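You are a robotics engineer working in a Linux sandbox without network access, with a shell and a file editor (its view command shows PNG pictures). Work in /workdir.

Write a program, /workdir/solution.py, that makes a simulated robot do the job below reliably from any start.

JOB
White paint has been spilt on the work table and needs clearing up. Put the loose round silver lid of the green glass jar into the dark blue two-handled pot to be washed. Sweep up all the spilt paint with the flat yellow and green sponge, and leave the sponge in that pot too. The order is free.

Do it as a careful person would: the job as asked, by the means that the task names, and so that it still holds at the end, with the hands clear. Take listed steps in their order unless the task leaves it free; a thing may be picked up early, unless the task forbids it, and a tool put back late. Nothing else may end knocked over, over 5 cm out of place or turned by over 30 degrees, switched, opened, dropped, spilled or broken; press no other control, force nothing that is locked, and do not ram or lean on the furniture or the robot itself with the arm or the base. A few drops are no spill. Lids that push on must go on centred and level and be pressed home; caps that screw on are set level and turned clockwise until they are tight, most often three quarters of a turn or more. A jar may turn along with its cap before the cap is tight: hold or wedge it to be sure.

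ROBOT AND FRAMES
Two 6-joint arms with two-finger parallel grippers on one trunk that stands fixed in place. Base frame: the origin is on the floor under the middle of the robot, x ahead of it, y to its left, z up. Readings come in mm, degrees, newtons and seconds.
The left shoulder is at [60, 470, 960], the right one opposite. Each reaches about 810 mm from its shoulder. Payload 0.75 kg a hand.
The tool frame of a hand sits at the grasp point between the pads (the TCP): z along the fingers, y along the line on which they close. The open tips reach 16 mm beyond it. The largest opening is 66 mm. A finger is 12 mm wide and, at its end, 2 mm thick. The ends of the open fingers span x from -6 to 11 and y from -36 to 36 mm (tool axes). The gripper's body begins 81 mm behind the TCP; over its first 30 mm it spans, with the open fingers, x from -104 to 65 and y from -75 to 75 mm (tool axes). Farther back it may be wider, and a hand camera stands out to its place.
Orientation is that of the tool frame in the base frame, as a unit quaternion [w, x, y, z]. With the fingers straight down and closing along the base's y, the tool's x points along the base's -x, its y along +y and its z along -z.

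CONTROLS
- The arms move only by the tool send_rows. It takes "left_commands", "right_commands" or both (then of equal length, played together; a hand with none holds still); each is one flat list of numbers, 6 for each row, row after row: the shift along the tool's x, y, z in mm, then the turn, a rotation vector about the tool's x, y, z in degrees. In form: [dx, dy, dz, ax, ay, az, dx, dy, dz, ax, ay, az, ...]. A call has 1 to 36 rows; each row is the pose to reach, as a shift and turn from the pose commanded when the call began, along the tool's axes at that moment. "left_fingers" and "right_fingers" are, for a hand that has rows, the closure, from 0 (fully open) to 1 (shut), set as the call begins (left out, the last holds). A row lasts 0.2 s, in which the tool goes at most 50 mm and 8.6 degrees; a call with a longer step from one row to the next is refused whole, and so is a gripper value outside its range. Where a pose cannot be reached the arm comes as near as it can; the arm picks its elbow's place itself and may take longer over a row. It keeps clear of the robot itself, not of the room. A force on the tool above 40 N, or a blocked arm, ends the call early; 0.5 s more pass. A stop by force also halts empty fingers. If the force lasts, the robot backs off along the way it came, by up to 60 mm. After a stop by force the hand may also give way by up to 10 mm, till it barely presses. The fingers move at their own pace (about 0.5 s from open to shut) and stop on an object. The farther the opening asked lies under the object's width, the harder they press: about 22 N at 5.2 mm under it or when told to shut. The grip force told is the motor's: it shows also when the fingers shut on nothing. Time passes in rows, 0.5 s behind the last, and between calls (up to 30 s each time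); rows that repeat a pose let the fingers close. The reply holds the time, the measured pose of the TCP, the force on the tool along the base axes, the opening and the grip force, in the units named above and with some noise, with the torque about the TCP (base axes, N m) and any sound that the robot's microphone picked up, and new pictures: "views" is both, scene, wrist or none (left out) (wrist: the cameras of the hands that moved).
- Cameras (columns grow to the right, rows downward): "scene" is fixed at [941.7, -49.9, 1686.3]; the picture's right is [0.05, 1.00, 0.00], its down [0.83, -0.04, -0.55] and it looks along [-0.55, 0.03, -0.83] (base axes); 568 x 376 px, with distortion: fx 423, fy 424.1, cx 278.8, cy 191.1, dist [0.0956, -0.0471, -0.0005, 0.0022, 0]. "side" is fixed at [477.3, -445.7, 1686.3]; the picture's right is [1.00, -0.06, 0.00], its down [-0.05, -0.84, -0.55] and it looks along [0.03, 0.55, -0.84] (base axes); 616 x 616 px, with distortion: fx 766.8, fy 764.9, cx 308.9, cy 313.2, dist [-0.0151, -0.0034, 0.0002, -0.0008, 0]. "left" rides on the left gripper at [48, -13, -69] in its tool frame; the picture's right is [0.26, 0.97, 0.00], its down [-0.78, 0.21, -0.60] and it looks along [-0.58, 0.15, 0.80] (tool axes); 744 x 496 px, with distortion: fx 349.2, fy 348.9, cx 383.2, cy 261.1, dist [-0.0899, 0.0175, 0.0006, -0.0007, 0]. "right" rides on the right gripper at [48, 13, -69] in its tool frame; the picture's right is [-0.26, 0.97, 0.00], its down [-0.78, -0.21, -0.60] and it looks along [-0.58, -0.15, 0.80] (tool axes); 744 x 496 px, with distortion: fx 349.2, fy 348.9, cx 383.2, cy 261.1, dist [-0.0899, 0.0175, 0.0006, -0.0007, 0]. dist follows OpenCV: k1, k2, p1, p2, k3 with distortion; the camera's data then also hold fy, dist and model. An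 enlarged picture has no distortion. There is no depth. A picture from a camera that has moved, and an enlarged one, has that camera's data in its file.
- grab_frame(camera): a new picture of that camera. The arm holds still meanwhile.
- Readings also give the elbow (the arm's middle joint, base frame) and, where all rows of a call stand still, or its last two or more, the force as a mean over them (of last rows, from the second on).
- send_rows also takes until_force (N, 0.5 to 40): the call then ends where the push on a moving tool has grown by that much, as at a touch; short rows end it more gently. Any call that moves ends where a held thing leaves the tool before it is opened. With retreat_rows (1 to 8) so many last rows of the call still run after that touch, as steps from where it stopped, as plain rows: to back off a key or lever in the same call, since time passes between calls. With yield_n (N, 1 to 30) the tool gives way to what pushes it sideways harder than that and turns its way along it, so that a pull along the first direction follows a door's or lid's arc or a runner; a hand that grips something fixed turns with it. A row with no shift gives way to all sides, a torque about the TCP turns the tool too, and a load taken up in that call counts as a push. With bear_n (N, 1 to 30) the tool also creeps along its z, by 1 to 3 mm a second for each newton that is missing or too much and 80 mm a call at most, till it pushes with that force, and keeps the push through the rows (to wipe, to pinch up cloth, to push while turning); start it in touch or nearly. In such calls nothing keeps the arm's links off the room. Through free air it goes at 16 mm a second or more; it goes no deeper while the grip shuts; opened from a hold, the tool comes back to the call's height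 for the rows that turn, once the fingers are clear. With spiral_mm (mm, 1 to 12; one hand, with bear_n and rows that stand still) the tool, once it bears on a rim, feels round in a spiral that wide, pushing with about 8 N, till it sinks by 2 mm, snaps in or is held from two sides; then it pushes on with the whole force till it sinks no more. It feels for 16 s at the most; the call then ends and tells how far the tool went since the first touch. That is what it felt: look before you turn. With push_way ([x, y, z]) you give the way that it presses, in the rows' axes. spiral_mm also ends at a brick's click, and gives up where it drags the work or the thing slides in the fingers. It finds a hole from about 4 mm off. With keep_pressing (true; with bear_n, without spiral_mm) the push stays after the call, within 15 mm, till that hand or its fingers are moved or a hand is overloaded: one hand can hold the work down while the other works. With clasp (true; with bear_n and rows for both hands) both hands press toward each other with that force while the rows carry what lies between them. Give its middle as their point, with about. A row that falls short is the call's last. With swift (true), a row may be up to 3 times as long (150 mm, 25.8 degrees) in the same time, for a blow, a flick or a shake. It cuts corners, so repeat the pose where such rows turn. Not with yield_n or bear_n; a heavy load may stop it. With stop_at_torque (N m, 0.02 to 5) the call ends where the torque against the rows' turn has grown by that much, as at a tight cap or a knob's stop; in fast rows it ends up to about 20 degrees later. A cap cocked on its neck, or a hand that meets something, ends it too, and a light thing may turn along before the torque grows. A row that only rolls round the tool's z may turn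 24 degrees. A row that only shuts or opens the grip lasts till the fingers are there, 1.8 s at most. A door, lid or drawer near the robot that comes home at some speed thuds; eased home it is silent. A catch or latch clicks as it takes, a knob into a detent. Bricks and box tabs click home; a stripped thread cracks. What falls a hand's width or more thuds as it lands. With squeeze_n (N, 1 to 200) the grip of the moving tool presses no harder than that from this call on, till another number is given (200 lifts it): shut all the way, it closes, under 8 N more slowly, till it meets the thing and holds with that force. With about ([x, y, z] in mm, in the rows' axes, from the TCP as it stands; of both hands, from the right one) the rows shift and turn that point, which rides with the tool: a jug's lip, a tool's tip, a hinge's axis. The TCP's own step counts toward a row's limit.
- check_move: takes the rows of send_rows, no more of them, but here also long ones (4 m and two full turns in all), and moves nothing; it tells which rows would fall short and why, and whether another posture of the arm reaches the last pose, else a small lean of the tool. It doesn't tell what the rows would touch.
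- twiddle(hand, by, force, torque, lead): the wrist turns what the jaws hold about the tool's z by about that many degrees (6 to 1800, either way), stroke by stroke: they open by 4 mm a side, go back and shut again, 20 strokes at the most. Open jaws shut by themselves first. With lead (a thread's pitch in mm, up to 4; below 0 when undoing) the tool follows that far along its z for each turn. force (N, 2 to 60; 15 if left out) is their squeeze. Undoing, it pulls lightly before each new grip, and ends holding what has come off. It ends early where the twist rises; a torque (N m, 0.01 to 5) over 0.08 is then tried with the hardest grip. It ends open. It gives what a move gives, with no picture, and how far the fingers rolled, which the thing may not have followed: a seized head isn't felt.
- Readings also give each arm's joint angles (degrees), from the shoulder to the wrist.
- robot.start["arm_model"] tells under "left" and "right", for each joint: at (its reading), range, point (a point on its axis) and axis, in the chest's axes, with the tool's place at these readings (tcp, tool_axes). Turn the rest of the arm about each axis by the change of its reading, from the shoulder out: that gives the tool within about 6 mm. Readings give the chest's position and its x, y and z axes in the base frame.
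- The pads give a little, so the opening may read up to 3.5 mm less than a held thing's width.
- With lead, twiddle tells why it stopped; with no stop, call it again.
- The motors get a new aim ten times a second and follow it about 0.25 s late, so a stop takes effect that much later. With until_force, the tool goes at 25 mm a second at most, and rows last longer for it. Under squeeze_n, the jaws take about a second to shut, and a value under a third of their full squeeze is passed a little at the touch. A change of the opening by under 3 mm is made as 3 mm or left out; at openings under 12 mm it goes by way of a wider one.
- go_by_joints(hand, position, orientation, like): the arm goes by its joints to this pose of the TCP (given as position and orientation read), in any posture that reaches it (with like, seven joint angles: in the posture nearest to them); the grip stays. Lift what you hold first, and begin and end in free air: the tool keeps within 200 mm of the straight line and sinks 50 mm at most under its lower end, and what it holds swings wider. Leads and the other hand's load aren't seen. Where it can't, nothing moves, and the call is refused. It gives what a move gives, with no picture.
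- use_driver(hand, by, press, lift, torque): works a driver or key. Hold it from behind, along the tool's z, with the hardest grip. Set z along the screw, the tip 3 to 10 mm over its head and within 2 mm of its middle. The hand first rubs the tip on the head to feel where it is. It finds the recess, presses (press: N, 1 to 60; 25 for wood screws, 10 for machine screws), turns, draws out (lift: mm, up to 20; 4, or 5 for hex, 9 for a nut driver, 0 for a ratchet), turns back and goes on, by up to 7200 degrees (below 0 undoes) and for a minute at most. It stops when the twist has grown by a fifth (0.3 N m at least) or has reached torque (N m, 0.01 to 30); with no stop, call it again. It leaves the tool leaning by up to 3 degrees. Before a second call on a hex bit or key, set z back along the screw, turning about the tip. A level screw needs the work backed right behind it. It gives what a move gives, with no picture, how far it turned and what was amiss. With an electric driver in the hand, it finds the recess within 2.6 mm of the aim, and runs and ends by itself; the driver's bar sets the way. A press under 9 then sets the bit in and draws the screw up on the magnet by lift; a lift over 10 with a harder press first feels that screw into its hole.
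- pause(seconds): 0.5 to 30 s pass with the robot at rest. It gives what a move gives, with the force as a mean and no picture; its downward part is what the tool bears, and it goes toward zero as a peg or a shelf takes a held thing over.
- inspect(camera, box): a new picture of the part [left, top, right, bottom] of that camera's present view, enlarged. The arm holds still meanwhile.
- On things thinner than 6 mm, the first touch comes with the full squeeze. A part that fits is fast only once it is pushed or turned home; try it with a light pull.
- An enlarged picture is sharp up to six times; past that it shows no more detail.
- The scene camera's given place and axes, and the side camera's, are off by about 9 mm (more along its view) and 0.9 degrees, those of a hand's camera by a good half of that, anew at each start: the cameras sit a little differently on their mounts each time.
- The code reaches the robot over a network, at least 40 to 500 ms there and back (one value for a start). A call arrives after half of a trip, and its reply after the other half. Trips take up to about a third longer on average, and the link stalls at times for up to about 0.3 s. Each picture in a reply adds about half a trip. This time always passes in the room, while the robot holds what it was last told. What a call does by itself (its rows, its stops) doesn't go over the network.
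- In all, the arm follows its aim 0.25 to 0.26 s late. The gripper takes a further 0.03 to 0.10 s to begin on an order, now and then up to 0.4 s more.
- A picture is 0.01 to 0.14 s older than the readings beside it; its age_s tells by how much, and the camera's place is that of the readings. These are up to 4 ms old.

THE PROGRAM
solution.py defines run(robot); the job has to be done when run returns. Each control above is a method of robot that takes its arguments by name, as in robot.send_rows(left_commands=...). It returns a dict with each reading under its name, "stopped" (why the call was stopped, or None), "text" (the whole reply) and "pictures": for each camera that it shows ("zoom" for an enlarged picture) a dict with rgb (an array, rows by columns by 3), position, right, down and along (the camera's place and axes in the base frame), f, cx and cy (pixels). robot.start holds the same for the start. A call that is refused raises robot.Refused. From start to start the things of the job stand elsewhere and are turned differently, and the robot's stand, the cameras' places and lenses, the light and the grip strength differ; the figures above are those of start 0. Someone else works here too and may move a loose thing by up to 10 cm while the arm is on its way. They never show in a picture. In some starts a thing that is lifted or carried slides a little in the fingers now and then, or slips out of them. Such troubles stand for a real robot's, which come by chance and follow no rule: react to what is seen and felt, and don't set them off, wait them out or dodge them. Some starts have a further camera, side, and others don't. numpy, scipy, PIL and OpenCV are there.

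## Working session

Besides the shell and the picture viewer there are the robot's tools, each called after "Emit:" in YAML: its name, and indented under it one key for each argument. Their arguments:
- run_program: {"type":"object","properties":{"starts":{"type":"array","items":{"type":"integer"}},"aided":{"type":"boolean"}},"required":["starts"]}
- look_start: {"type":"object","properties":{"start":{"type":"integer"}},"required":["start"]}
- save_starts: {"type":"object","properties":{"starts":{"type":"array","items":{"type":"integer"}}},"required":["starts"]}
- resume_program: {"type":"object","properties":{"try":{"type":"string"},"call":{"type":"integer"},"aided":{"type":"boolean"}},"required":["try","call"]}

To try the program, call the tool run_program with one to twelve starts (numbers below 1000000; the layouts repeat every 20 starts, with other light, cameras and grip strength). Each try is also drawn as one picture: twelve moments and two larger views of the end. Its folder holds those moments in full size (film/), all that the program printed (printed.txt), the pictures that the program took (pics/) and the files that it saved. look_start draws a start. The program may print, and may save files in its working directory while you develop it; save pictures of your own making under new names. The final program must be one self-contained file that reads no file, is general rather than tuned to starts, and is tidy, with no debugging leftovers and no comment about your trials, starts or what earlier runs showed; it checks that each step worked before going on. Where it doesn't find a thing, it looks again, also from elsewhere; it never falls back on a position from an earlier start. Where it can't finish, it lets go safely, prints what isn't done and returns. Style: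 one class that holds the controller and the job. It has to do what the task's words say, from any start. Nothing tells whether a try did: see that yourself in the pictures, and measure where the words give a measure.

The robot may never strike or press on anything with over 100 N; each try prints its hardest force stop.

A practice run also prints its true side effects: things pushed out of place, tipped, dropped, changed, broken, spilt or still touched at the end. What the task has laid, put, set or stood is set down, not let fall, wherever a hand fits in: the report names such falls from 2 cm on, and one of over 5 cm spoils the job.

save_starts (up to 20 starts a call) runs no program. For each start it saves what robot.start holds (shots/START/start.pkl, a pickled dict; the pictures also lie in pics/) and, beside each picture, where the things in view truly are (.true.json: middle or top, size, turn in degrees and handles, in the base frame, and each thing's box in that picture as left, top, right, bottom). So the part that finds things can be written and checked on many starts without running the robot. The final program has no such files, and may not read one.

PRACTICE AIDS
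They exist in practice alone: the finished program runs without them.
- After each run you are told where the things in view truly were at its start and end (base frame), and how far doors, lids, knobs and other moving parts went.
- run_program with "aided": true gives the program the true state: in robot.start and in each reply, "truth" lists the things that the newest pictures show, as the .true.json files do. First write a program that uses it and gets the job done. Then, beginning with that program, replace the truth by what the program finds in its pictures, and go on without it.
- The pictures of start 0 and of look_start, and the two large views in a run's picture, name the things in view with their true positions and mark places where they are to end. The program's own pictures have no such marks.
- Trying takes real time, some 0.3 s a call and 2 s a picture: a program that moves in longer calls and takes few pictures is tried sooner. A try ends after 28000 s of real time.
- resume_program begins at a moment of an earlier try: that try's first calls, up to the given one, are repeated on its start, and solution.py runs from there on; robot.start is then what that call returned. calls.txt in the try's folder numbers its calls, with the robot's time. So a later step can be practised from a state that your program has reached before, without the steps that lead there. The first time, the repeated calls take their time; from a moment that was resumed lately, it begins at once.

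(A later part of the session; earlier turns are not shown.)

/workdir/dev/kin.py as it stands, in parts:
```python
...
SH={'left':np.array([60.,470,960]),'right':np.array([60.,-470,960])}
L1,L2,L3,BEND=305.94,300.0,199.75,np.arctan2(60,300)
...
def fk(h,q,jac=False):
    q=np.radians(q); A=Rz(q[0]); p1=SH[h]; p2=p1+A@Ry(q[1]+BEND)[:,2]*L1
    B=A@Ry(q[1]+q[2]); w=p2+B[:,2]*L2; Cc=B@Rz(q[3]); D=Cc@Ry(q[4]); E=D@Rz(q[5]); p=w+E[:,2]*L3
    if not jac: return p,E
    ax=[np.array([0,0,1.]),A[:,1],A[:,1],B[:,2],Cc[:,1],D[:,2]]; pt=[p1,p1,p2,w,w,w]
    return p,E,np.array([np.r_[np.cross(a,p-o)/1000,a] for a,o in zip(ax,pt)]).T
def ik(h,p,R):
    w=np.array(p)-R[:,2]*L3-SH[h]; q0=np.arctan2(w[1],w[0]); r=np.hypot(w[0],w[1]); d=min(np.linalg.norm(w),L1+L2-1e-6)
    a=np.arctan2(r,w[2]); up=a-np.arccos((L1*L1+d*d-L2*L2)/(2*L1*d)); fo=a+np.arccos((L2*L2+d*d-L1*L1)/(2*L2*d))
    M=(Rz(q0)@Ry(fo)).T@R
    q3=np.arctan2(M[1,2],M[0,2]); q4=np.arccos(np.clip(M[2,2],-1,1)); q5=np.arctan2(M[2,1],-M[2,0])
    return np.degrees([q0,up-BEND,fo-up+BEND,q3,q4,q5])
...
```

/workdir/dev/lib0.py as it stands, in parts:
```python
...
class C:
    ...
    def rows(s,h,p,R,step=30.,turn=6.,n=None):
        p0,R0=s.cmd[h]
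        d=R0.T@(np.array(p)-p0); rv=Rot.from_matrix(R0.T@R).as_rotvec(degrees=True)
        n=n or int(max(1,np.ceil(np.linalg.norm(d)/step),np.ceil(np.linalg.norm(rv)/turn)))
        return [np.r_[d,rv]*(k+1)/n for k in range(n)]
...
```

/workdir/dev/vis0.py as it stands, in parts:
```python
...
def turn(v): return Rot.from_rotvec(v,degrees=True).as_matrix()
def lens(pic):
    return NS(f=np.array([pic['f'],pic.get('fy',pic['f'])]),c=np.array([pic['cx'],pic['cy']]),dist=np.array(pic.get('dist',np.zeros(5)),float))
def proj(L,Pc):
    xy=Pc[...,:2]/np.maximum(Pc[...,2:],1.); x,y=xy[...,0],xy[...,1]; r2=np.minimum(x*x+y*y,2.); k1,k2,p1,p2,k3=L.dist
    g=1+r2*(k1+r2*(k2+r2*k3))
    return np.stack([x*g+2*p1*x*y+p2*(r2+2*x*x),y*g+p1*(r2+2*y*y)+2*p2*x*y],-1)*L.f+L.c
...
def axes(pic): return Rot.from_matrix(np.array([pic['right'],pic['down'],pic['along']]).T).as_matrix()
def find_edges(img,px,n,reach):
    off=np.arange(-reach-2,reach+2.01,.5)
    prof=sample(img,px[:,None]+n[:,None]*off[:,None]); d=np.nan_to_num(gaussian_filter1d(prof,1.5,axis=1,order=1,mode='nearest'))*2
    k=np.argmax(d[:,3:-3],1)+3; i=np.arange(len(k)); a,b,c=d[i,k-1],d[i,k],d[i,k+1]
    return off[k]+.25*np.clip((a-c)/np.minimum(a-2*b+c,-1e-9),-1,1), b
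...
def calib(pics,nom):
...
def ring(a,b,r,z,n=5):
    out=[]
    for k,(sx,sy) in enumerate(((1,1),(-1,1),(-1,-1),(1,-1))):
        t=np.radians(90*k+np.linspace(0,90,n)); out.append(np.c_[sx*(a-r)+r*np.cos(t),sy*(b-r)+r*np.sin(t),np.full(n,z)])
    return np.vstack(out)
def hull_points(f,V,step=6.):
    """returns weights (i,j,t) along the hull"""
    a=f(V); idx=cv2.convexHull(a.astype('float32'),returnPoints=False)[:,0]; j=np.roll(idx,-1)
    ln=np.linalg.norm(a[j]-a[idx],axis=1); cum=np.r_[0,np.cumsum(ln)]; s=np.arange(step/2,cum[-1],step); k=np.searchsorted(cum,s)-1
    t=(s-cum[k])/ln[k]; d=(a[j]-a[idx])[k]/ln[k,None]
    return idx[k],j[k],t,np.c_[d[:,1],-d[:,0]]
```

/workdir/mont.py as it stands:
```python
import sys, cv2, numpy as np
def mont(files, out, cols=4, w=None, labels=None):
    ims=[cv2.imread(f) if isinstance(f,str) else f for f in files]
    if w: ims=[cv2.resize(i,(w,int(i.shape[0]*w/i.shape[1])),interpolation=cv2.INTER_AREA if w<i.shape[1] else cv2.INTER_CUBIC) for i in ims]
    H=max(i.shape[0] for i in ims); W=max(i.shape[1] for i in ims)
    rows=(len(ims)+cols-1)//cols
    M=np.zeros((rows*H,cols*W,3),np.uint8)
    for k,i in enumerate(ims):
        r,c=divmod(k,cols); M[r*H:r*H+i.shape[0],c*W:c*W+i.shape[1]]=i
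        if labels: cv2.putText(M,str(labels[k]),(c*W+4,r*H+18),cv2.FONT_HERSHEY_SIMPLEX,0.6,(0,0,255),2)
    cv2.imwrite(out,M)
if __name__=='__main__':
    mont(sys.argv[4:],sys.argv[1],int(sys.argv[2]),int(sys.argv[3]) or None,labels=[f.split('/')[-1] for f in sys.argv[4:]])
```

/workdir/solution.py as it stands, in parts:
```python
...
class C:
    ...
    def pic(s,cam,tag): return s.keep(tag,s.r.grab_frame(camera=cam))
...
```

View /workdir/view/a.png

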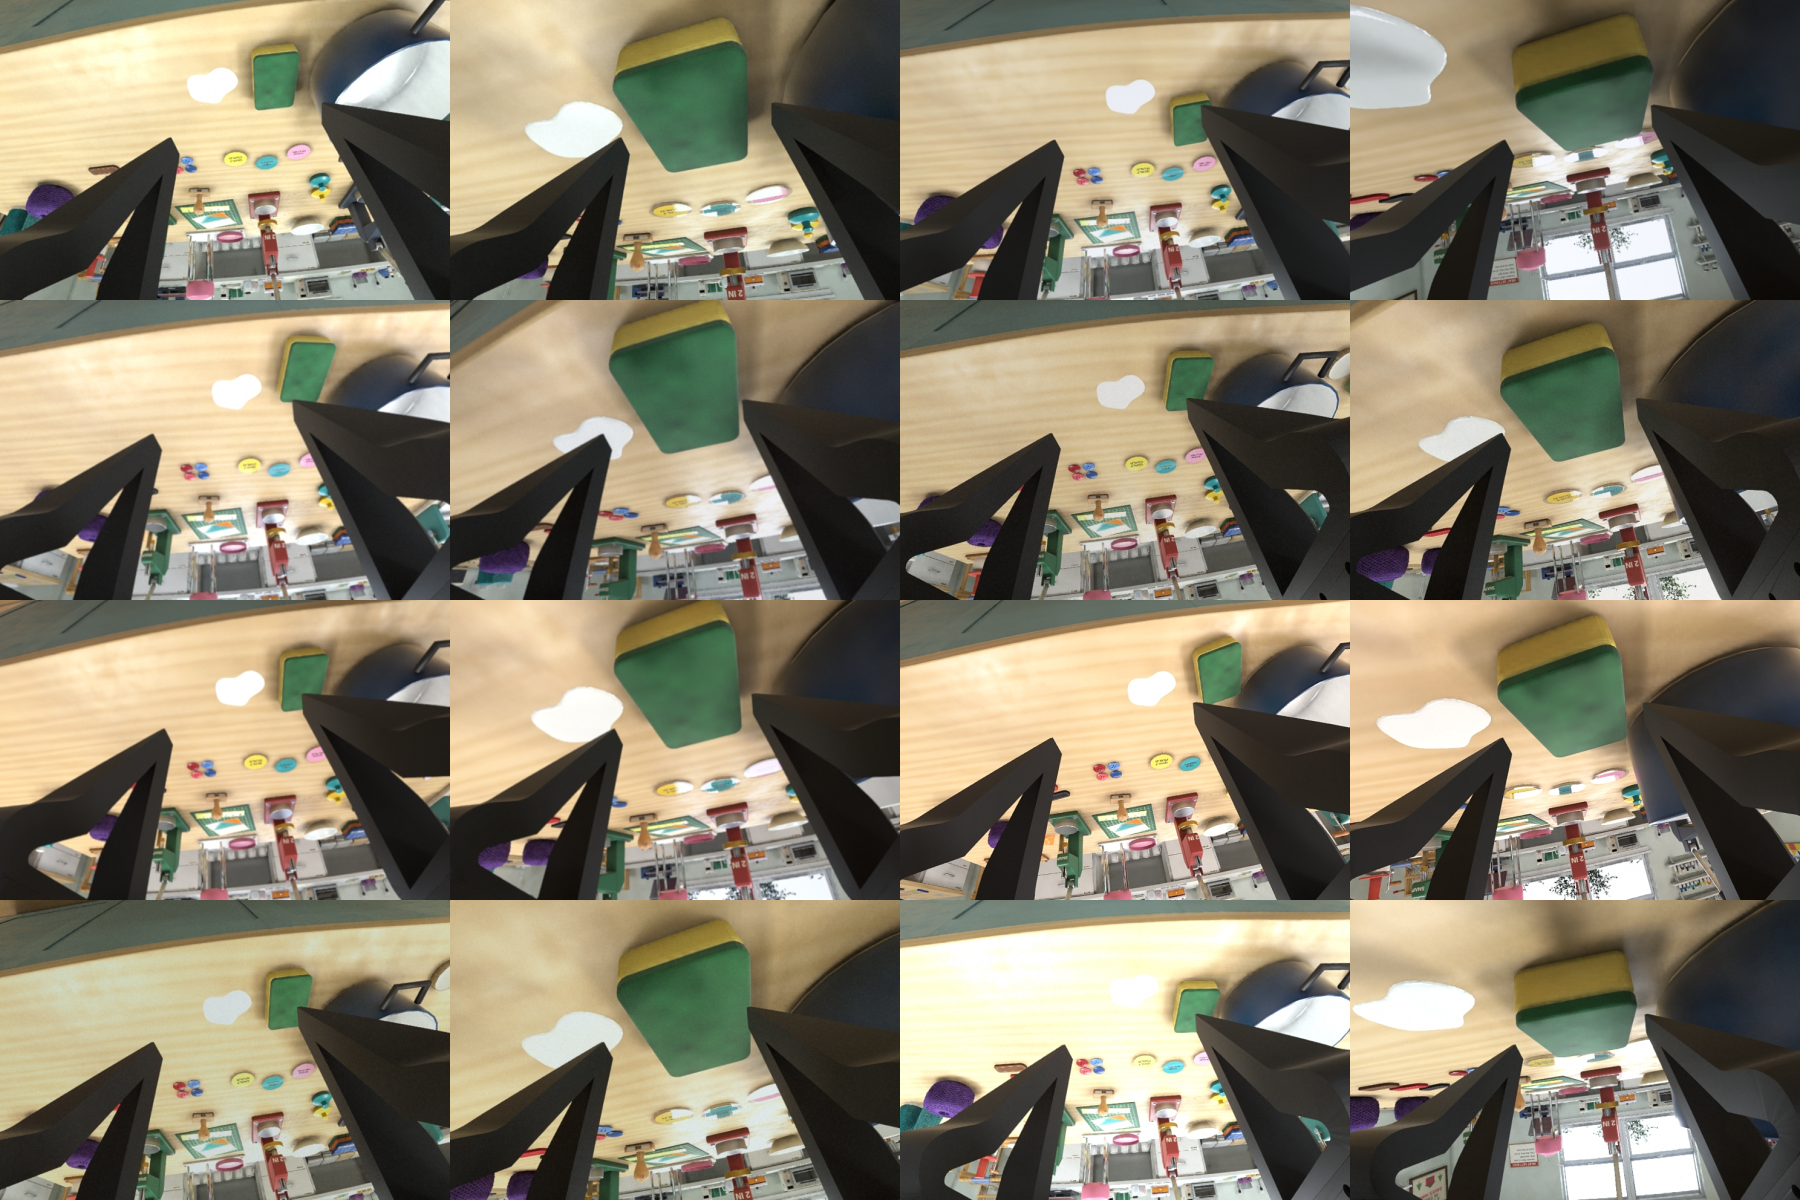

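```bash
cd /workdir; cat > dev/lib2.py <<'E'
import pickle
np.set_printoptions(suppress=True, precision=1, linewidth=200)
BAND=np.array([0.25,0.95,0.6,0.15,0.35,0.2])
UP=np.array([0,0,1.])
def tool(az, tilt, side=0., roll=0.):
    return Rot.from_euler('ZYX',[az,-tilt,side],degrees=True).as_matrix()@np.diag([-1.,1,-1])@Rot.from_euler('z',roll,degrees=True).as_matrix()
def azim(h,p): return np.degrees(np.arctan2(p[1]-SH[h][1],p[0]-SH[h][0]))
def reach(h,p,R): return np.linalg.norm(np.array(p)-R[:,2]*L3-SH[h])
def rv(R): return Rot.from_matrix(R).as_rotvec(degrees=True)
GREEN=np.vstack([ring(47.5,32.2,8,9),ring(47.5,32.2,8,14.7),ring(46.2,30.9,6.7,16)])
WHOLE=np.vstack([GREEN,ring(47.2,32.6,9.2,9),ring(47.2,32.6,9.2,-15)])
class C:
    def __init__(s,robot):
        s.r=robot; s.last=robot.start; s.log=[]; s.txt=open('dbg.txt','w'); s.n=0
        s.play={h:np.zeros(6) for h in SH}; s.err={h:np.zeros(3) for h in SH}; s.mount={}; s.nom={}; s.shots={}
        for h in SH:
            p,R=pose(s.last,h); pic=robot.start['pictures'][h]
            s.mount[h]=s.nom[h]=(R.T@(pic['position']-p),R.T@axes(pic)); s.shots[h]=[pic]
    def say(s,*a): print(*a,file=s.txt,flush=True)
    def save(s): pickle.dump(s.log,open('log.pkl','wb'))
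    def pose(s,h,e=None,read=None):
        p,R=read or pose(s.last,h); e=s.err[h] if e is None else e
        return p+UP*e[2],turn([e[0],e[1],0])@R
    def send(s,tag,**kw):
        for h in SH:
            if h+'_commands' in kw: kw[h+'_commands']=[float(x) for x in np.ravel(kw[h+'_commands'])]
        s.last=rep=s.r.send_rows(**kw); s.log.append((tag,rep,{k:v for k,v in rep.items() if k!='pictures'},{})); return rep
    def show(s,h,tag,p,R):
        rep=s.last; p1,R1=s.pose(h)
        s.say(tag,h[0],'t',rep['time'],'p',p1,'e',p1-p,rv(R1@R.T),'F',rep[h+'_wrist_force'],'w',rep[h+'_grip_width'],rep[h+'_finger_force'],rep['stopped'] or '', [l for l in rep['text'].split('\n') if not l.startswith(('left_','right_','chest','time')) and 'allow a turn' not in l and len(l)<200] or '')
    def go(s,h,pt,Rt,tag='go',step=25.,hold=1,**kw):
        e=s.err[h]; p=np.array(pt,float)-UP*e[2]; R=turn([e[0],e[1],0]).T@Rt
        p0,R0=pose(s.last,h); q0=ik(h,p0,R0); pl=s.play[h].copy()
        w=rv(R0.T@R)
        n=int(max(1,np.ceil(np.linalg.norm(p-p0)/step),np.ceil(np.linalg.norm(w)/5)))
        pc,Rc=fk(h,q0+pl); rows=[]; ref=q0.copy()
        for k in range(1,n+1):
            q=ik(h,p0+(p-p0)*k/n,R0@turn(w*k/n))
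            mv=np.abs(q-ref)>0.07; pl=np.where(mv,np.sign(q-ref)*BAND,pl); ref=np.where(mv,q,ref)
            pk,Rk=fk(h,q+pl); rows.append(np.r_[Rc.T@(pk-pc),rv(Rc.T@Rk)])
        out=[];prev=np.zeros(6)
        for r in rows:
            m=int(max(1,np.ceil(np.linalg.norm(r[:3]-prev[:3])/48),np.ceil(np.linalg.norm(r[3:]-prev[3:])/8)))
            out+=[prev+(r-prev)*(i+1)/m for i in range(m)]; prev=r
        rep=s.send(tag,**{h+'_commands':out+out[-1:]*hold},**kw)
        s.play[h]=np.clip(q+pl-ik(h,*pose(s.last,h)),-BAND,BAND)
        s.show(h,tag,pt,Rt)
        return rep
    def grip(s,h,v,**kw):
        rep=s.send('grip',**{h+'_commands':[np.zeros(6)]*4,h+'_fingers':v},**kw); s.show(h,'grip',*s.pose(h)); return rep
    def look(s,h,tag):
        rep=s.send(tag,**{h+'_commands':[np.zeros(6)]},views='wrist'); pic=rep['pictures'][h]
        rgb=cv2.GaussianBlur(pic['rgb'].astype('float32'),(0,0),.7)
        return NS(h=h,pic=pic,L=lens(pic),read=pose(rep,h),rgb=rgb,tag=tag)
    def calibrate(s,v):
        s.shots[v.h].append(v.pic); s.mount[v.h]=calib(s.shots[v.h][1:],s.nom[v.h])
    def px(s,v,P,e=None):
        p,R=s.pose(v.h,e,v.read); m=s.mount[v.h]
        return proj(v.L,(P-p-R@m[0])@(R@m[1]))
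    def fit_sponge(s,v,sp,sig,reaches=(20,10,5,3,2)):
        r,g,b=np.moveaxis(v.rgb,2,0)
        dark=cv2.dilate(((v.rgb.max(2)<75)&(np.ptp(v.rgb,axis=2)<14)).astype('uint8'),np.ones((7,7)))>0
        ch=[-np.clip((g-np.maximum(r,b))/(g+10),-.05,.2),-np.clip((g-b)/(g+10),.3,.55)]
        for c in ch: c[dark]=np.nan
        x0=np.r_[sp,s.err[v.h]]; x=x0.copy()
        f=lambda x,P: s.px(v,P@turn([0,0,x[2]]).T+[x[0],x[1],876],x[3:])
        for reach in reaches:
            Ps=[];Ns=[];Ts=[]
            for k,W in enumerate((GREEN,WHOLE)):
                i,j,t,n=hull_points(lambda P:f(x,P),W); P=W[i]+(W[j]-W[i])*t[:,None]; a=f(x,P); o,st=find_edges(ch[k],a,n,reach)
                ok=(st>.02)&((k==0)|((i>=60)&(j>=60))); Ps.append(P[ok]); Ns.append(n[ok]); Ts.append((a+n*o[:,None])[ok])
            P,n,T=map(np.vstack,(Ps,Ns,Ts))
            res=lambda x:np.r_[((f(x,P)-T)*n).sum(1)/1.5,(x-x0)/sig]
            x=least_squares(res,x,loss='soft_l1' if reach>5 else 'cauchy').x
        s.err[v.h]=x[3:]; d=np.abs(res(x)[:-6])*1.5
        im=np.ascontiguousarray(v.pic['rgb'][:,:,::-1])
        for q in f(x,P): cv2.circle(im,tuple(np.round(q).astype(int)),1,(0,0,255),-1)
        s.n+=1; cv2.imwrite('d%02d_%s.jpg'%(s.n,v.tag),im)
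        p,R=s.pose(v.h,None,v.read); Ro=turn([0,0,x[2]])
        tip=Ro.T@(p+R@[3,0,16]-[x[0],x[1],876])
        s.say('  fit',v.tag,x,'n',len(d),'good',(d<1).sum(),'tip in sponge',tip,'closing',np.degrees(Ro.T@R[:,1])[[0,2]])
        return x[:3],tip
E
cat > dev/e4.py <<'E'
def run(robot):
    c=C(robot); T={t['name']:t for t in robot.start['truth']}
    co=np.array(T['sponge']['corners'])[:,:2]; e=[co[1]-co[0],co[2]-co[1]]; e=max(e,key=np.linalg.norm)
    sp=np.r_[co.mean(0),np.degrees(np.arctan(e[1]/e[0]))]
    h='right'
    c.go(h,[470,-200,1120],tool(10,15)); v=c.look(h,'survey'); c.calibrate(v)
    sp,_=c.fit_sponge(v,sp,[20,20,10,3,3,8],(40,30,20,10,5,3,2))
    for t in range(20,60,2):
        R=tool(sp[2],t); g=np.r_[sp[:2],884]-turn([0,0,sp[2]])[:,0]*15
        if max(reach(h,g+UP*k,R) for k in (0,40))<594: break
    def at(up,side=0,back=0):
        R=tool(sp[2],t); Ro=turn([0,0,sp[2]])
        return np.r_[sp[:2],892+up]+Ro@[-5-back,side,0]-R@[3,0,16],R
    c.go(h,*at(70,0,50)); v=c.look(h,'far'); c.calibrate(v); sp,_=c.fit_sponge(v,sp,[20,20,10,1,1,3])
    for side in (0,2,-3.5,5,0):
        c.go(h,*at(35,side,20)); v=c.look(h,'mid'); sp,_=c.fit_sponge(v,sp,[20,20,10,.5,.5,2])
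        c.go(h,*at(10,side),step=8); v=c.look(h,'near'); sp,t0=c.fit_sponge(v,sp,[5,5,3,.3,.3,1])
        c.go(h,*at(-22,side),step=5); v=c.look(h,'down'); sp1,t1=c.fit_sponge(v,sp,[5,5,3,.3,.3,1])
        print(side,t0,t1,sp1-sp,c.last[h+'_wrist_force']); sp=sp1
    c.grip(h,1.); c.look(h,'shut')
    c.go(h,*at(10),step=10); c.look(h,'lift'); print(c.last[h+'_grip_width'])
    c.save()
E
cat dev/kin.py dev/vis0.py dev/lib2.py dev/e4.py > solution.py
```

```text
(no output)
```

Emit:
run_program:
  starts: [0,3,7,13]
  aided: true

```text
start 0: the program ran to its end; ended at 57 s after 38 calls; force stops 0; side effects: sponge is still touched; picture: runs/005_start0/film.png
truly, at the start (base frame, mm): jar lid middle [590.0, 180.0, 867.0], turned 90.0 degrees; enamel dye pot middle [611.0, 17.0, 910.0], turned 174.0 degrees; sponge middle [600.0, -140.0, 876.0]
truly, at the end (base frame, mm): jar lid middle [590.0, 180.0, 867.0], turned 90.0 degrees; enamel dye pot middle [611.0, 17.0, 910.0], turned 174.0 degrees; sponge middle [457.0, -232.0, 903.0]; badge blank middle [810.0, -220.0, 863.0], turned -90.0 degrees; coat button middle [800.0, -335.0, 862.0], turned 142.0 degrees; coat button middle [800.0, -370.0, 862.0], turned 56.0 degrees; badge blank middle [810.0, -70.0, 863.0], turned -90.0 degrees; badge blank middle [840.0, -145.0, 863.0], turned -90.0 degrees
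0 [ 0.1  1.  17.9] [-3.  -0.2 -5.2] [-0.4  0.4 -0.4] [18.1, 10.5, 9.6]
2 [-18.5  -0.5  19.5] [-25.6 -10.4 -15.3] [-19.8   1.3  32.7] [-3.2, -3.7, 3.0]
-3.5 [-84.1 -24.9 -11.1] [-101.2  -29.   -26.7] [0. 0. 0.] [25.3, 15.1, 0.3]
5 [-103.   -27.7  -22.6] [-102.8  -27.1  -20.3] [0. 0. 0.] [-3.0, -1.9, -6.3]
0 [-102.3  -26.5  -15.7] [-101.8  -26.4  -14. ] [0. 0. 0.] [9.3, 5.8, -1.2]
5.7

start 3: the program ran to its end; ended at 70 s after 38 calls; force stops 0; side effects: sponge is still touched; picture: runs/005_start3/film.png
truly, at the start (base frame, mm): jar lid middle [590.0, 280.0, 867.0], turned 90.0 degrees; enamel dye pot middle [655.0, 120.0, 910.0], turned -180.0 degrees; sponge middle [586.0, -32.0, 876.0]
truly, at the end (base frame, mm): jar lid middle [590.0, 280.0, 867.0], turned 90.0 degrees; enamel dye pot middle [655.0, 120.0, 910.0], turned -180.0 degrees; sponge middle [580.0, -15.0, 923.0]; badge blank middle [810.0, 30.0, 863.0], turned -90.0 degrees; badge blank middle [810.0, -120.0, 863.0], turned -90.0 degrees; badge blank middle [840.0, -45.0, 863.0], turned -90.0 degrees; coat button middle [800.0, -235.0, 862.0], turned 142.0 degrees; coat button middle [800.0, -270.0, 862.0], turned 56.0 degrees; coat button middle [835.0, -235.0, 862.0], turned -48.0 degrees; pigment jar middle [691.0, 316.0, 914.0], turned 164.0 degrees; coat button middle [835.0, -270.0, 862.0], turned 165.0 degrees; plywood hang tag middle [800.0, 279.0, 862.0], turned -101.0 degrees; pattern weight middle [950.0, 110.0, 880.0], turned -144.0 degrees; rubber stamp middle [950.0, -240.0, 899.0], turned -100.0 degrees; plywood hang tag middle [850.0, 309.0, 862.0], turned -79.0 degrees
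0 [-4.2 -4.3 24.2] [-10.3  -9.3 -11.3] [-5.6 15.8 23.7] [4.7, 6.2, 6.5]
2 [-5.3  0.1 36.6] [-2.3  2.7 -7.3] [-1.8 -2.4  0.4] [2.2, 1.4, 5.4]
-3.5 [ -0.8 -12.6  38.5] [ -4.3  -1.9 -13.1] [-0.6 -0.  -2. ] [25.9, 20.1, -1.5]
5 [-3.5  6.4 38.6] [-4.1  2.9 -6. ] [-0.9 -0.9 -0.1] [2.2, 2.3, 4.7]
0 [-5.1  0.5 37. ] [-3.4 -1.7 -9.7] [-1.2 -1.2 -0.3] [2.1, 2.0, 5.1]
10.3

start 7: the program ran to its end; ended at 54 s after 38 calls; force stops 0; side effects: none; picture: runs/005_start7/film.png
truly, at the start (base frame, mm): jar lid middle [590.0, 230.0, 867.0], turned 90.0 degrees; enamel dye pot middle [682.0, 67.0, 910.0], turned -178.0 degrees; sponge middle [600.0, -90.0, 876.0]
truly, at the end (base frame, mm): jar lid middle [590.0, 230.0, 867.0], turned 90.0 degrees; enamel dye pot middle [682.0, 67.0, 910.0], turned -178.0 degrees; sponge middle [639.0, -74.0, 876.0]; badge blank middle [810.0, -170.0, 863.0], turned -90.0 degrees; badge blank middle [810.0, -20.0, 863.0], turned -90.0 degrees; badge blank middle [840.0, -95.0, 863.0], turned -90.0 degrees; coat button middle [800.0, -285.0, 862.0], turned 142.0 degrees; coat button middle [800.0, -320.0, 862.0], turned 56.0 degrees; coat button middle [835.0, -285.0, 862.0], turned -48.0 degrees; coat button middle [835.0, -320.0, 862.0], turned 165.0 degrees; plywood hang tag middle [800.0, 229.0, 862.0], turned -101.0 degrees; pattern weight middle [950.0, 60.0, 880.0], turned -144.0 degrees; rubber stamp middle [950.0, -290.0, 899.0], turned -100.0 degrees
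0 [-2.9 -1.2 17.1] [ -5.7   3.  -12.3] [-0.5  0.2 -0.5] [0.6, 2.6, 9.8]
2 [ 5.9  6.3 34.7] [ -4.9   8.  -21.7] [ 1.2 -7.8  0.6] [13.2, 14.1, -3.1]
-3.5 [ 0.8 -5.3 48.2] [ -9.5  -5.4 -16.6] [ 2.8  1.8 -0.2] [3.2, 4.6, 6.9]
5 [-3.3  6.5 33.2] [  0.6  -3.7 -14.8] [-11.    2.7  12.2] [-4.3, -4.7, 3.9]
0 [-7.   4.3 29.2] [-6.5 -1.3 -8. ] [0. 0. 0.] [5.8, 3.9, 5.6]
0.0

start 13: the program ran to its end; ended at 69 s after 38 calls; force stops 0; side effects: sponge is still touched; picture: runs/005_start13/film.png
truly, at the start (base frame, mm): jar lid middle [590.0, 230.0, 867.0], turned 90.0 degrees; enamel dye pot middle [655.0, 70.0, 910.0], turned -180.0 degrees; sponge middle [661.0, -83.0, 876.0]
truly, at the end (base frame, mm): jar lid middle [590.0, 230.0, 867.0], turned 90.0 degrees; enamel dye pot middle [655.0, 70.0, 910.0], turned -180.0 degrees; sponge middle [589.0, -102.0, 884.0]; badge blank middle [810.0, -170.0, 863.0], turned -90.0 degrees; badge blank middle [810.0, -20.0, 863.0], turned -90.0 degrees; badge blank middle [840.0, -95.0, 863.0], turned -90.0 degrees; coat button middle [800.0, -285.0, 862.0], turned 142.0 degrees; coat button middle [800.0, -320.0, 862.0], turned 56.0 degrees; coat button middle [835.0, -285.0, 862.0], turned -48.0 degrees; coat button middle [835.0, -320.0, 862.0], turned 165.0 degrees; pattern weight middle [950.0, 60.0, 880.0], turned -144.0 degrees; plywood hang tag middle [800.0, 229.0, 862.0], turned -101.0 degrees; rubber stamp middle [950.0, -290.0, 899.0], turned -100.0 degrees; leather fob middle [800.0, -500.0, 863.0], turned 90.0 degrees
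truly, parts that move: badge press ram slides from 0 (shut) to 42 (open) mm: -0 at the start, -0 to -0 on the way, -0 at the end
0 [ 0.2 -0.5 22.4] [-7.3  0.4 -6. ] [ 1.9  0.8 -0.1] [-20.7, -19.5, -0.9]
2 [-1.3  0.5 38.9] [-6.1  0.  -5. ] [2.  2.7 0.9] [4.6, 3.2, 6.0]
-3.5 [14.7 -8.1 32.3] [-26.4 -25.   -0. ] [0. 0. 0.] [-3.2, -3.6, 5.3]
5 [-25.6 -18.5  28. ] [-16.2  15.9  -2.9] [ -0.4 -21.2   0.5] [-3.8, -0.9, 9.3]
0 [ -7.9 -24.9  51.5] [-10.3  -4.4  -3. ] [0.1 1.1 0.3] [-8.1, -8.0, 4.9]
3.2
```

```bash
cd /workdir; cat runs/005_start0/dbg.txt | cut -c1-210; python3 mont.py view/a.png 4 450 $(ls runs/005_start0/d*.jpg | head -12) $(ls runs/005_start3/d*.jpg | head -8)
```

```text
go r t 2.3 p [ 473.5 -199.8 1119. ] e [ 3.5  0.2 -1. ] [ 0.1  0.2 -0. ] F [-9.0, -6.5, -4.9] w 65.9 0.0  
  fit survey [ 603.1 -135.1    1.8    0.    -2.5   -4.4] n 75 good 75 tip in sponge [-129.2  -60.3  222.6] closing [-8.1 -0.2]
go r t 6.0 p [ 549.  -134.2  974.9] e [ 3.5  2.7 -3.1] [ 0.3 -0.1  0.1] F [-22.0, -17.2, -6.6] w 65.9 0.0  
  fit far [ 602.4 -140.3    1.3   -0.3   -2.3   -1.3] n 116 good 115 tip in sponge [-50.5   7.5  86.1] closing [-0.7  0.1]
go r t 8.8 p [ 578.4 -141.   938.3] e [ 3.6 -0.1 -4.8] [-0.3  0.2  0.1] F [-21.8, -14.3, -3.6] w 65.9 0.0  
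  fit mid [ 601.5 -141.2    1.2   -0.3   -2.1   -0.5] n 154 good 149 tip in sponge [-20.    0.7  46.9] closing [-0.1 -0.2]
go r t 11.7 p [ 598.5 -140.8  909.9] e [ 4.6  0.6 -8.1] [-0.   0.1  0.2] F [-26.3, -17.6, -3.5] w 65.9 0.1  
  fit near [ 601.2 -141.9    1.4   -0.6   -2.    -0.4] n 143 good 134 tip in sponge [ 0.1  1.  17.9] closing [-0.1 -0.3]
go r t 14.9 p [ 595.2 -141.9  886.9] e [1.7 0.1 0.9] [ 0.2 -0.1 -0.6] F [19.3, 11.8, 10.6] w 65.9 0.1  
  fit down [ 600.8 -141.5    1.    -0.3   -1.7   -0.4] n 209 good 191 tip in sponge [-3.  -0.2 -5.2] closing [0.1 0.5]
go r t 17.7 p [ 569.2 -141.1  918.8] e [ -3.9  -1.1 -24.3] [-1.4  2.1 -0.2] F [26.3, 17.3, -0.7] w 65.9 0.0  
  fit mid [ 590.4 -139.1   -0.8    8.5   -6.9   -9.3] n 175 good 160 tip in sponge [-17.9  -0.2  18.3] closing [-2.1  7.3]
go r t 20.4 p [ 570.  -145.3  918.5] e [-12.8  -8.3   0.5] [ 0.  -0.4  0.1] F [-6.2, -5.3, 0.1] w 65.9 0.1  
  fit near [ 592.9 -143.3   -2.5   17.1  -13.   -16.6] n 174 good 150 tip in sponge [-18.5  -0.5  19.5] closing [-2.3  8.6]
go r t 23.8 p [ 552.6 -163.8  879.4] e [-32.7 -22.8  -6.7] [ 0.2 -0.3  0. ] F [-4.8, -4.0, 3.2] w 65.9 0.2  
  fit down [ 573.1 -142.    30.2   17.1  -16.4  -19.4] n 45 good 37 tip in sponge [-25.6 -10.4 -15.3] closing [31.3  0.4]
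go r t 27.4 p [ 536.6 -169.9  929.9] e [-14.3 -11.  -13.2] [-0.5  0.4 -0.2] F [4.7, 3.4, -7.3] w 65.9 0.1  
  fit mid [ 565.6 -159.9   16.    19.   -47.3  -60.1] n 82 good 73 tip in sponge [-20.5  -3.1   0.9] closing [ -6.6 -11.4]
go r t 30.6 p [ 486.8 -207.8  880.3] e [-72.4 -42.4 -37.8] [-0.4 -8.2  2.6] F [20.7, 13.5, -1.1] w 65.9 0.0  ['right hand out of reach, approached as far as the arm can: row 6 (row 6: joint 5 at its end (1 is a
  fit near [ 565.6 -159.9   16.    19.   -47.3  -60.1] n 0 good 0 tip in sponge [-84.1 -24.9 -11.1] closing [-2.5 -2.8]
go r t 36.1 p [ 473.3 -216.3  865.1] e [-85.9 -50.9 -21. ] [-0.1 -1.4  0.6] F [26.3, 16.1, 0.1] w 65.9 0.2  
  fit down [ 565.6 -159.9   16.    19.   -47.3  -60.1] n 0 good 0 tip in sponge [-101.2  -29.   -26.7] closing [-0.7 -0.4]
go r t 38.4 p [ 471.4 -216.   868. ] e [-66.2 -53.3 -75.1] [-0.  -1.1  0.5] F [1.2, 0.0, -6.8] w 65.9 0.0  ['right hand out of reach, approached as far as the arm can: row 1 (row 1: joint 5 at its end (1 is at 
  fit mid [ 565.6 -159.9   16.    19.   -47.3  -60.1] n 0 good 0 tip in sponge [-103.1  -28.   -23.5] closing [-0.5 -0.3]
go r t 40.5 p [ 471.3 -215.7  869. ] e [-85.5 -58.5 -49.1] [-0.  -1.1  0.5] F [4.4, 1.7, -6.6] w 65.9 0.0  ['right hand out of reach, approached as far as the arm can: row 1 (row 1: joint 5 at its end (1 is at 
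  fit near [ 565.6 -159.9   16.    19.   -47.3  -60.1] n 0 good 0 tip in sponge [-103.   -27.7  -22.6] closing [-0.5 -0.2]
go r t 42.8 p [ 471.2 -215.1  870. ] e [-85.6 -57.9 -16.1] [ 0.4 -1.7  0.6] F [11.8, 5.8, -3.7] w 65.9 0.0  ['right hand out of reach, approached as far as the arm can: row 1 (row 1: joint 5 at its end (1 is at
  fit down [ 565.6 -159.9   16.    19.   -47.3  -60.1] n 0 good 0 tip in sponge [-102.8  -27.1  -20.3] closing [-0.5 -0. ]
go r t 45.0 p [ 471.3 -215.   875.2] e [-67.7 -47.5 -67.9] [ 0.4 -1.9  0.5] F [-5.3, -3.5, -7.3] w 65.9 0.0  ['right hand out of reach, approached as far as the arm can: row 1 (row 1: joint 5 at its end (1 is a
  fit mid [ 565.6 -159.9   16.    19.   -47.3  -60.1] n 0 good 0 tip in sponge [-102.6  -26.9  -16.4] closing [-0.5 -0.1]
go r t 47.2 p [ 471.4 -214.6  875.9] e [-86.8 -52.6 -42.2] [ 0.5 -2.   0.5] F [-3.2, -2.8, -6.0] w 65.9 0.0  ['right hand out of reach, approached as far as the arm can: row 1 (row 1: joint 5 at its end (1 is a
  fit near [ 565.6 -159.9   16.    19.   -47.3  -60.1] n 0 good 0 tip in sponge [-102.3  -26.5  -15.7] closing [-0.6 -0. ]
go r t 49.5 p [ 471.7 -214.6  877.4] e [-86.5 -52.6  -8.7] [ 0.6 -2.1  0.6] F [-8.1, -6.3, -5.8] w 65.9 0.1  ['right hand out of reach, approached as far as the arm can: row 1 (row 1: joint 5 at its end (1 is a
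  fit down [ 565.6 -159.9   16.    19.   -47.3  -60.1] n 0 good 0 tip in sponge [-101.8  -26.4  -14. ] closing [-0.6 -0. ]
grip r t 53.8 p [ 471.7 -214.5  876.9] e [0. 0. 0.] [0. 0. 0.] F [21.7, 12.9, 1.3] w 5.7 16.9  
go r t 55.9 p [ 471.8 -214.4  877.3] e [-86.4 -52.4 -40.8] [ 0.7 -2.2  0.6] F [-7.8, -4.8, -0.6] w 5.7 17.4  ['right hand out of reach, approached as far as the arm can: row 1 (row 1: joint 5 at its end (1 is a
```

View /workdir/view/a.png

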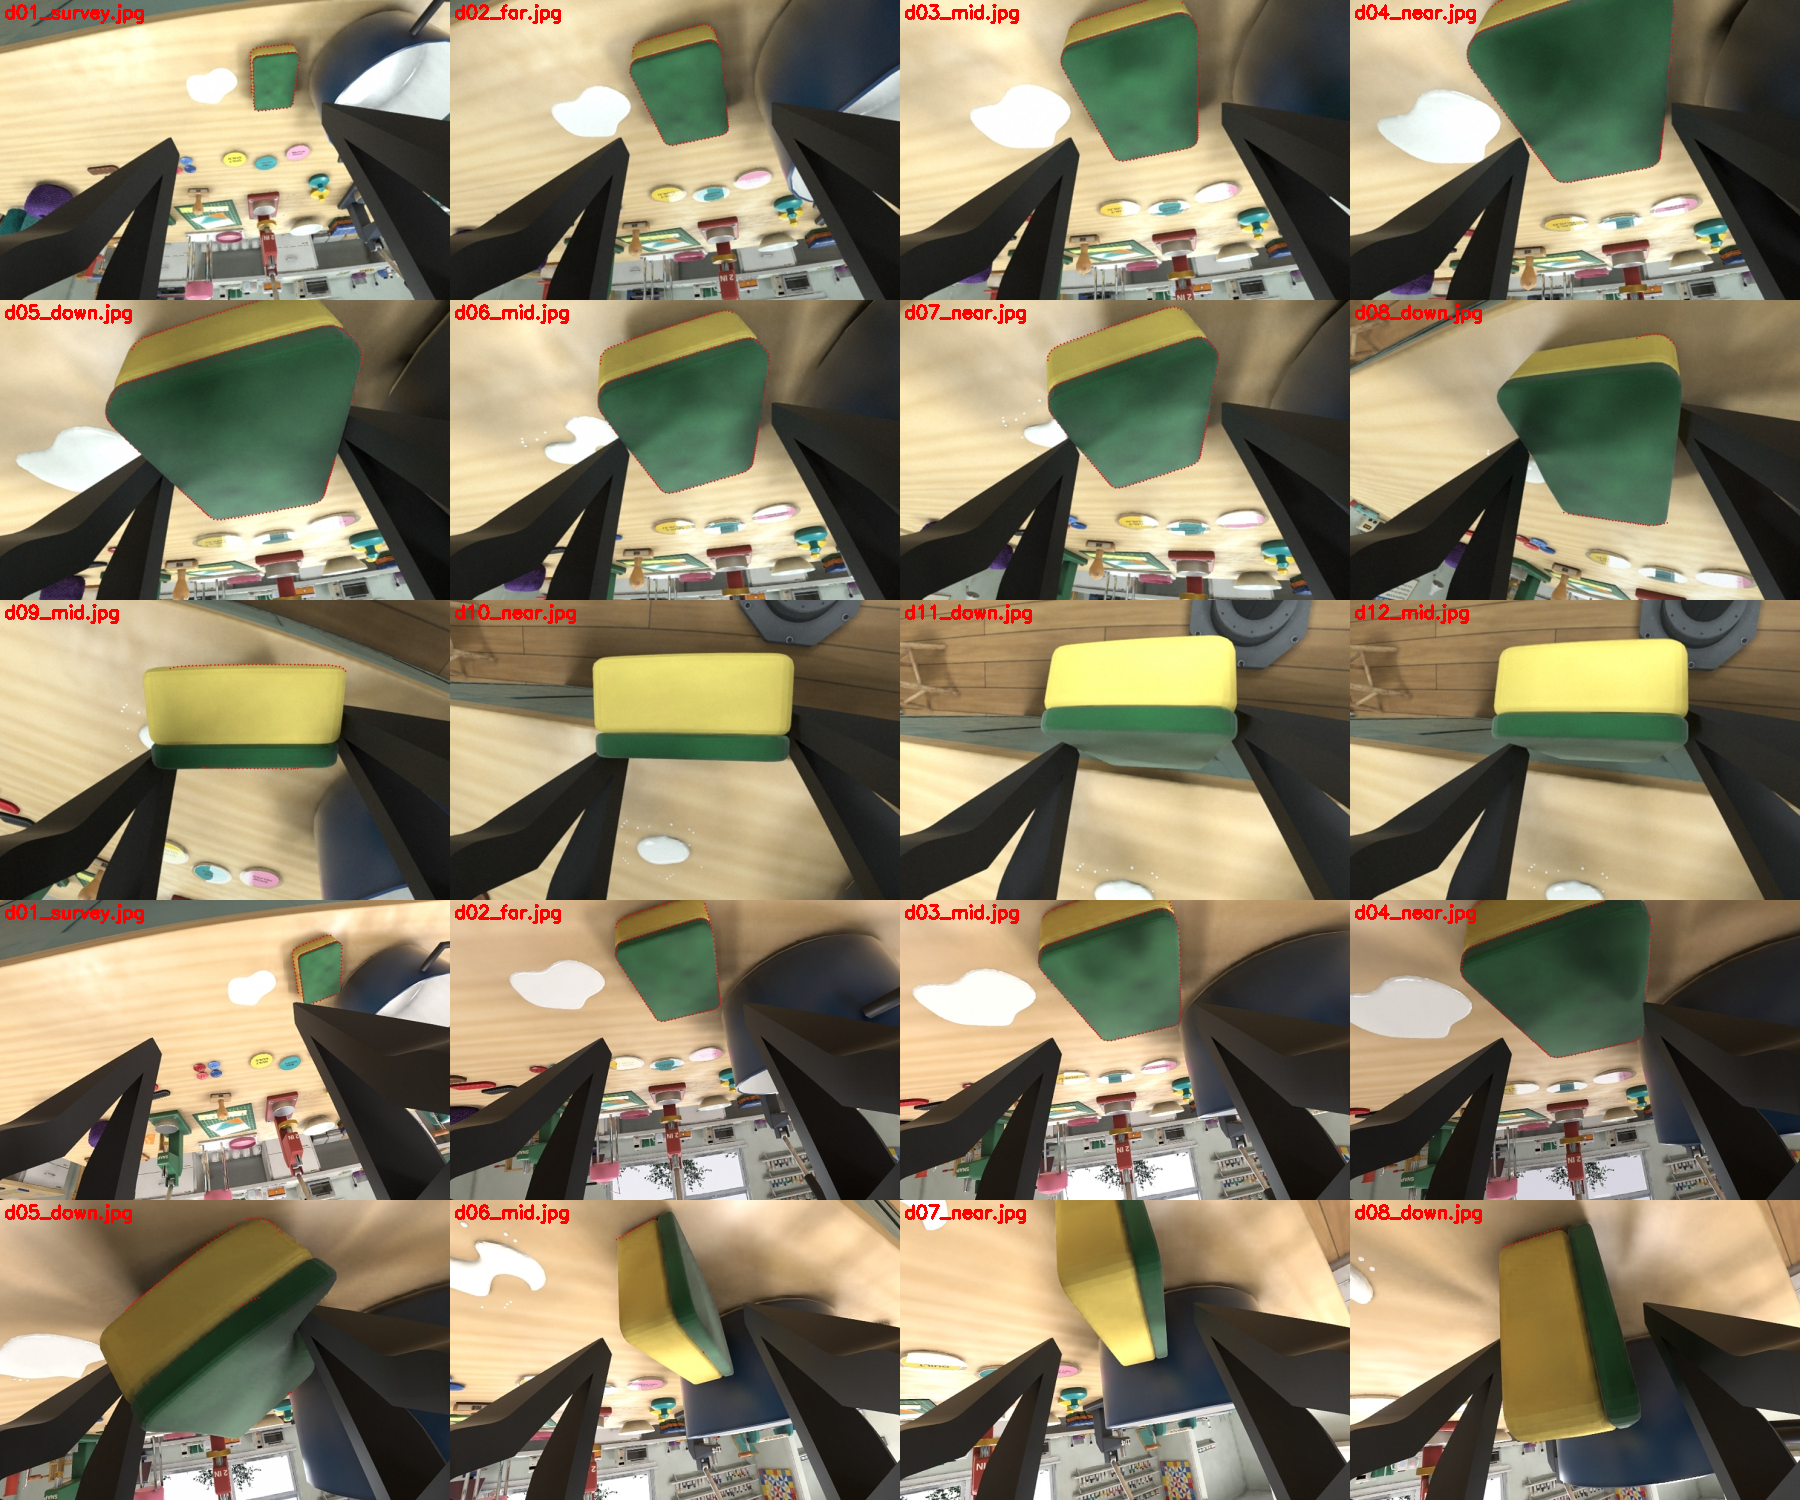

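```bash
cd /workdir; cat runs/005_start3/dbg.txt | cut -c1-210 | head -10; cat runs/005_start7/dbg.txt | cut -c1-210 | head -10; cat runs/005_start13/dbg.txt | cut -c1-210 | head -16; cat > dev/e5.py <<'E'
def run(robot):
    c=C(robot); h='right'
    np.set_printoptions(precision=2)
    cmd=[pose(robot.start,h)]
    def state(tag):
        q=ik(h,*pose(c.last,h)); qc=ik(h,*cmd[0])
        c.say('%8s'%tag,c.last['time'],'q',q,'cmd-q',qc-q,'dp',cmd[0][0]-pose(c.last,h)[0],c.last[h+'_wrist_force'])
    def to(p,R,n,tag,hold=1):
        p0,R0=cmd[0]; d=np.r_[R0.T@(p-p0),rv(R0.T@R)]
        c.send(tag,right_commands=[d*min(k+1,n)/n for k in range(n+hold)]); cmd[0]=(np.array(p,float),R); state(tag)
    def wait(*ts):
        for t in ts: c.last=robot.pause(seconds=t); state('wait')
    def dq(d,n=2):
        to(*fk(h,ik(h,*cmd[0])+d),n,'dq'+str(np.nonzero(d)[0])+str(sum(d)))
    state('start'); wait(5,10)
    to([560,-120,1030],tool(0,30),12,'go'); wait(.5,1,2,4,8,16)
    to([590,-120,960],tool(0,30),6,'down'); wait(.5,1,2,4,8,16)
    for j in (3,4,5,0):
        for a in (.3,.3,.3,-.3,-.3,-.3,-.3):
            d=np.zeros(6); d[j]=a; dq(d)
        wait(2,8)
    to(cmd[0][0]-UP*20,cmd[0][1],30,'slow'); wait(1,2,4,8)
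    to(cmd[0][0]+UP*20,cmd[0][1],30,'slow'); wait(1,2,4,8)
E
cat dev/kin.py dev/vis0.py dev/lib2.py dev/e5.py > solution.py
```

```text
go r t 2.8 p [ 471.7 -201.3 1119.4] e [ 1.7 -1.3 -0.6] [ 0.4  0.3 -0.3] F [-17.8, -11.0, -11.2] w 66.0 0.2  
  fit survey [591.6 -28.8  15.6   4.2  -0.1  -1.7] n 69 good 69 tip in sponge [-160.1 -132.9  225.7] closing [5.8 4.6]
go r t 7.2 p [534.1 -44.2 972.9] e [ 1.7  1.1 -4. ] [ 0.  -0.2 -0. ] F [-6.9, -8.6, 0.9] w 66.0 0.1  
  fit far [589.8 -29.3  15.6   3.6   0.8  -2.1] n 117 good 115 tip in sponge [-51.2   0.7  81.5] closing [ 0.1 -0.5]
go r t 10.3 p [561.  -40.5 935.6] e [ 1.5 -2.7 -6.3] [-0.5  0.3 -0.1] F [-20.5, -21.0, -2.2] w 66.0 0.1  
  fit mid [588.5 -29.5  15.8   3.6   0.8  -1.7] n 136 good 131 tip in sponge [-22.1  -2.   45.7] closing [0.2 0.1]
go r t 13.6 p [579.2 -36.5 914.7] e [ 1.7 -3.9 -2.2] [-0.5  0.3 -0.7] F [-24.3, -22.7, -2.3] w 66.0 0.1  
  fit near [588.4 -29.8  15.7   3.6   0.8  -1.3] n 126 good 121 tip in sponge [-4.2 -4.3 24.2] closing [ 0.6 -0.4]
go r t 17.5 p [574.7 -29.6 885.6] e [-2.6  3.3  0.7] [ 0.4 -0.   0.5] F [5.2, 7.0, 7.8] w 66.0 0.0  
  fit down [582.8 -14.   39.4   3.7   0.5  -6.8] n 59 good 22 tip in sponge [-10.3  -9.3 -11.3] closing [22.6  0.4]
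go r t 2.6 p [ 472.1 -201.7 1116.2] e [ 2.1 -1.7 -3.8] [ 0.1  0.4 -0.1] F [-18.7, -12.5, -13.1] w 65.9 0.1  
  fit survey [610.6 -85.8  -0.9   4.4   3.1  -2.8] n 65 good 65 tip in sponge [-136.3 -116.6  221.4] closing [-10.5   5.1]
go r t 6.2 p [552.3 -83.2 975.4] e [ 2.6  1.6 -1.8] [ 0.1  0.2 -0.2] F [-20.3, -22.1, -5.8] w 65.9 0.2  
  fit far [599.4 -76.3   1.1   3.2   4.7  -8.4] n 118 good 114 tip in sponge [-41.7  -6.4  78.6] closing [ 2. -1.]
go r t 8.5 p [572.7 -78.8 933.4] e [ 4.2 -1.9 -8.8] [-0.7  0.1 -0.3] F [7.4, 9.1, 6.6] w 65.9 0.0  
  fit mid [598.  -75.6   1.5   3.2   4.8  -8. ] n 146 good 139 tip in sponge [-19.3  -2.9  42.3] closing [ 0.7 -0.7]
go r t 10.8 p [589.2 -76.5 908.1] e [ 2.1 -0.6 -9. ] [-0.5  0.7  0.1] F [-23.3, -23.6, -1.2] w 65.9 0.1  
  fit near [598.2 -74.9  -0.5   4.2   4.4  -7.9] n 161 good 152 tip in sponge [-2.9 -1.2 17.1] closing [-2.   0.5]
go r t 13.6 p [586.2 -71.6 878.8] e [-1.1  3.2 -6.4] [-0.2 -0.   0.7] F [0.8, 4.3, 10.5] w 65.7 0.1  
  fit down [597.8 -74.7  -1.    4.2   4.4  -7.9] n 5 good 2 tip in sponge [ -5.7   3.  -12.3] closing [-1.2 -0.4]
go r t 2.7 p [ 472.2 -201.2 1117.4] e [ 2.2 -1.2 -2.6] [-0.1  0.6 -0.3] F [-18.8, -12.1, -11.7] w 66.1 0.0  
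  fit survey [670.6 -86.    5.4   1.5   0.8  -1.3] n 50 good 50 tip in sponge [-207.2  -95.5  224.2] closing [-4.3  1.6]
go r t 7.2 p [607.8 -90.3 970. ] e [ 1.3  1.8 -5.2] [0.2 0.4 0.1] F [-16.2, -15.7, -1.1] w 66.1 0.0  
  fit far [660.  -74.9   7.1   0.7   1.4  -4.4] n 58 good 57 tip in sponge [-44.3  -8.6  77.9] closing [ 1.6 -0.4]
go r t 10.2 p [629.4 -80.6 935.1] e [ 3.6 -1.4 -5.2] [-0.2  0.2 -0.1] F [-22.5, -19.6, -1.0] w 66.1 0.1  
  fit mid [659.2 -75.2   7.    0.6   1.3  -4.2] n 105 good 104 tip in sponge [-20.5  -1.8  46.3] closing [ 0.1 -0.4]
go r t 13.4 p [649.2 -76.3 911.6] e [ 4.3  0.6 -3.7] [-0.4 -0.1  0.2] F [-27.0, -23.9, -1.3] w 66.1 0.1  
  fit near [658.5 -74.8   6.9   0.8   1.3  -4.1] n 121 good 119 tip in sponge [ 0.2 -0.5 22.4] closing [-0.3 -0.2]
go r t 17.1 p [643.9 -76.  880.7] e [-0.3  0.5 -2.6] [0.3 0.2 0.1] F [-13.8, -13.0, -1.2] w 66.1 0.0  
  fit down [660.4 -74.    6.7   0.8  -0.2  -2. ] n 122 good 97 tip in sponge [-7.3  0.4 -6. ] closing [-0.1  0.2]
go r t 20.1 p [625.6 -76.4 918. ] e [ -0.4  -0.3 -22.3] [-1.2  1.3 -0.2] F [-1.5, -3.3, -9.0] w 66.1 0.0  
  fit mid [658.7 -74.7   6.2   0.7   1.7  -3.7] n 146 good 134 tip in sponge [-24.5   2.2  27.2] closing [-0.4 -0.9]
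go r t 23.1 p [647.1 -75.5 928. ] e [ 2.9 -1.3 12.8] [ 1.4 -1.  -0.1] F [-25.4, -20.8, -0.8] w 66.1 0.1  
  fit near [658.4 -74.5   6.5   0.6   1.5  -4. ] n 96 good 94 tip in sponge [-1.3  0.5 38.9] closing [0.2 1.2]
go r t 27.3 p [644.6 -73.6 882.7] e [ 0.8  0.5 -0.5] [ 0.2 -0.1  0. ] F [6.3, 3.6, 6.9] w 66.1 0.1  
  fit down [660.4 -71.8   7.3   0.7  -0.3  -1.9] n 125 good 93 tip in sponge [-6.1  0.  -5. ] closing [0.7 0.1]
```

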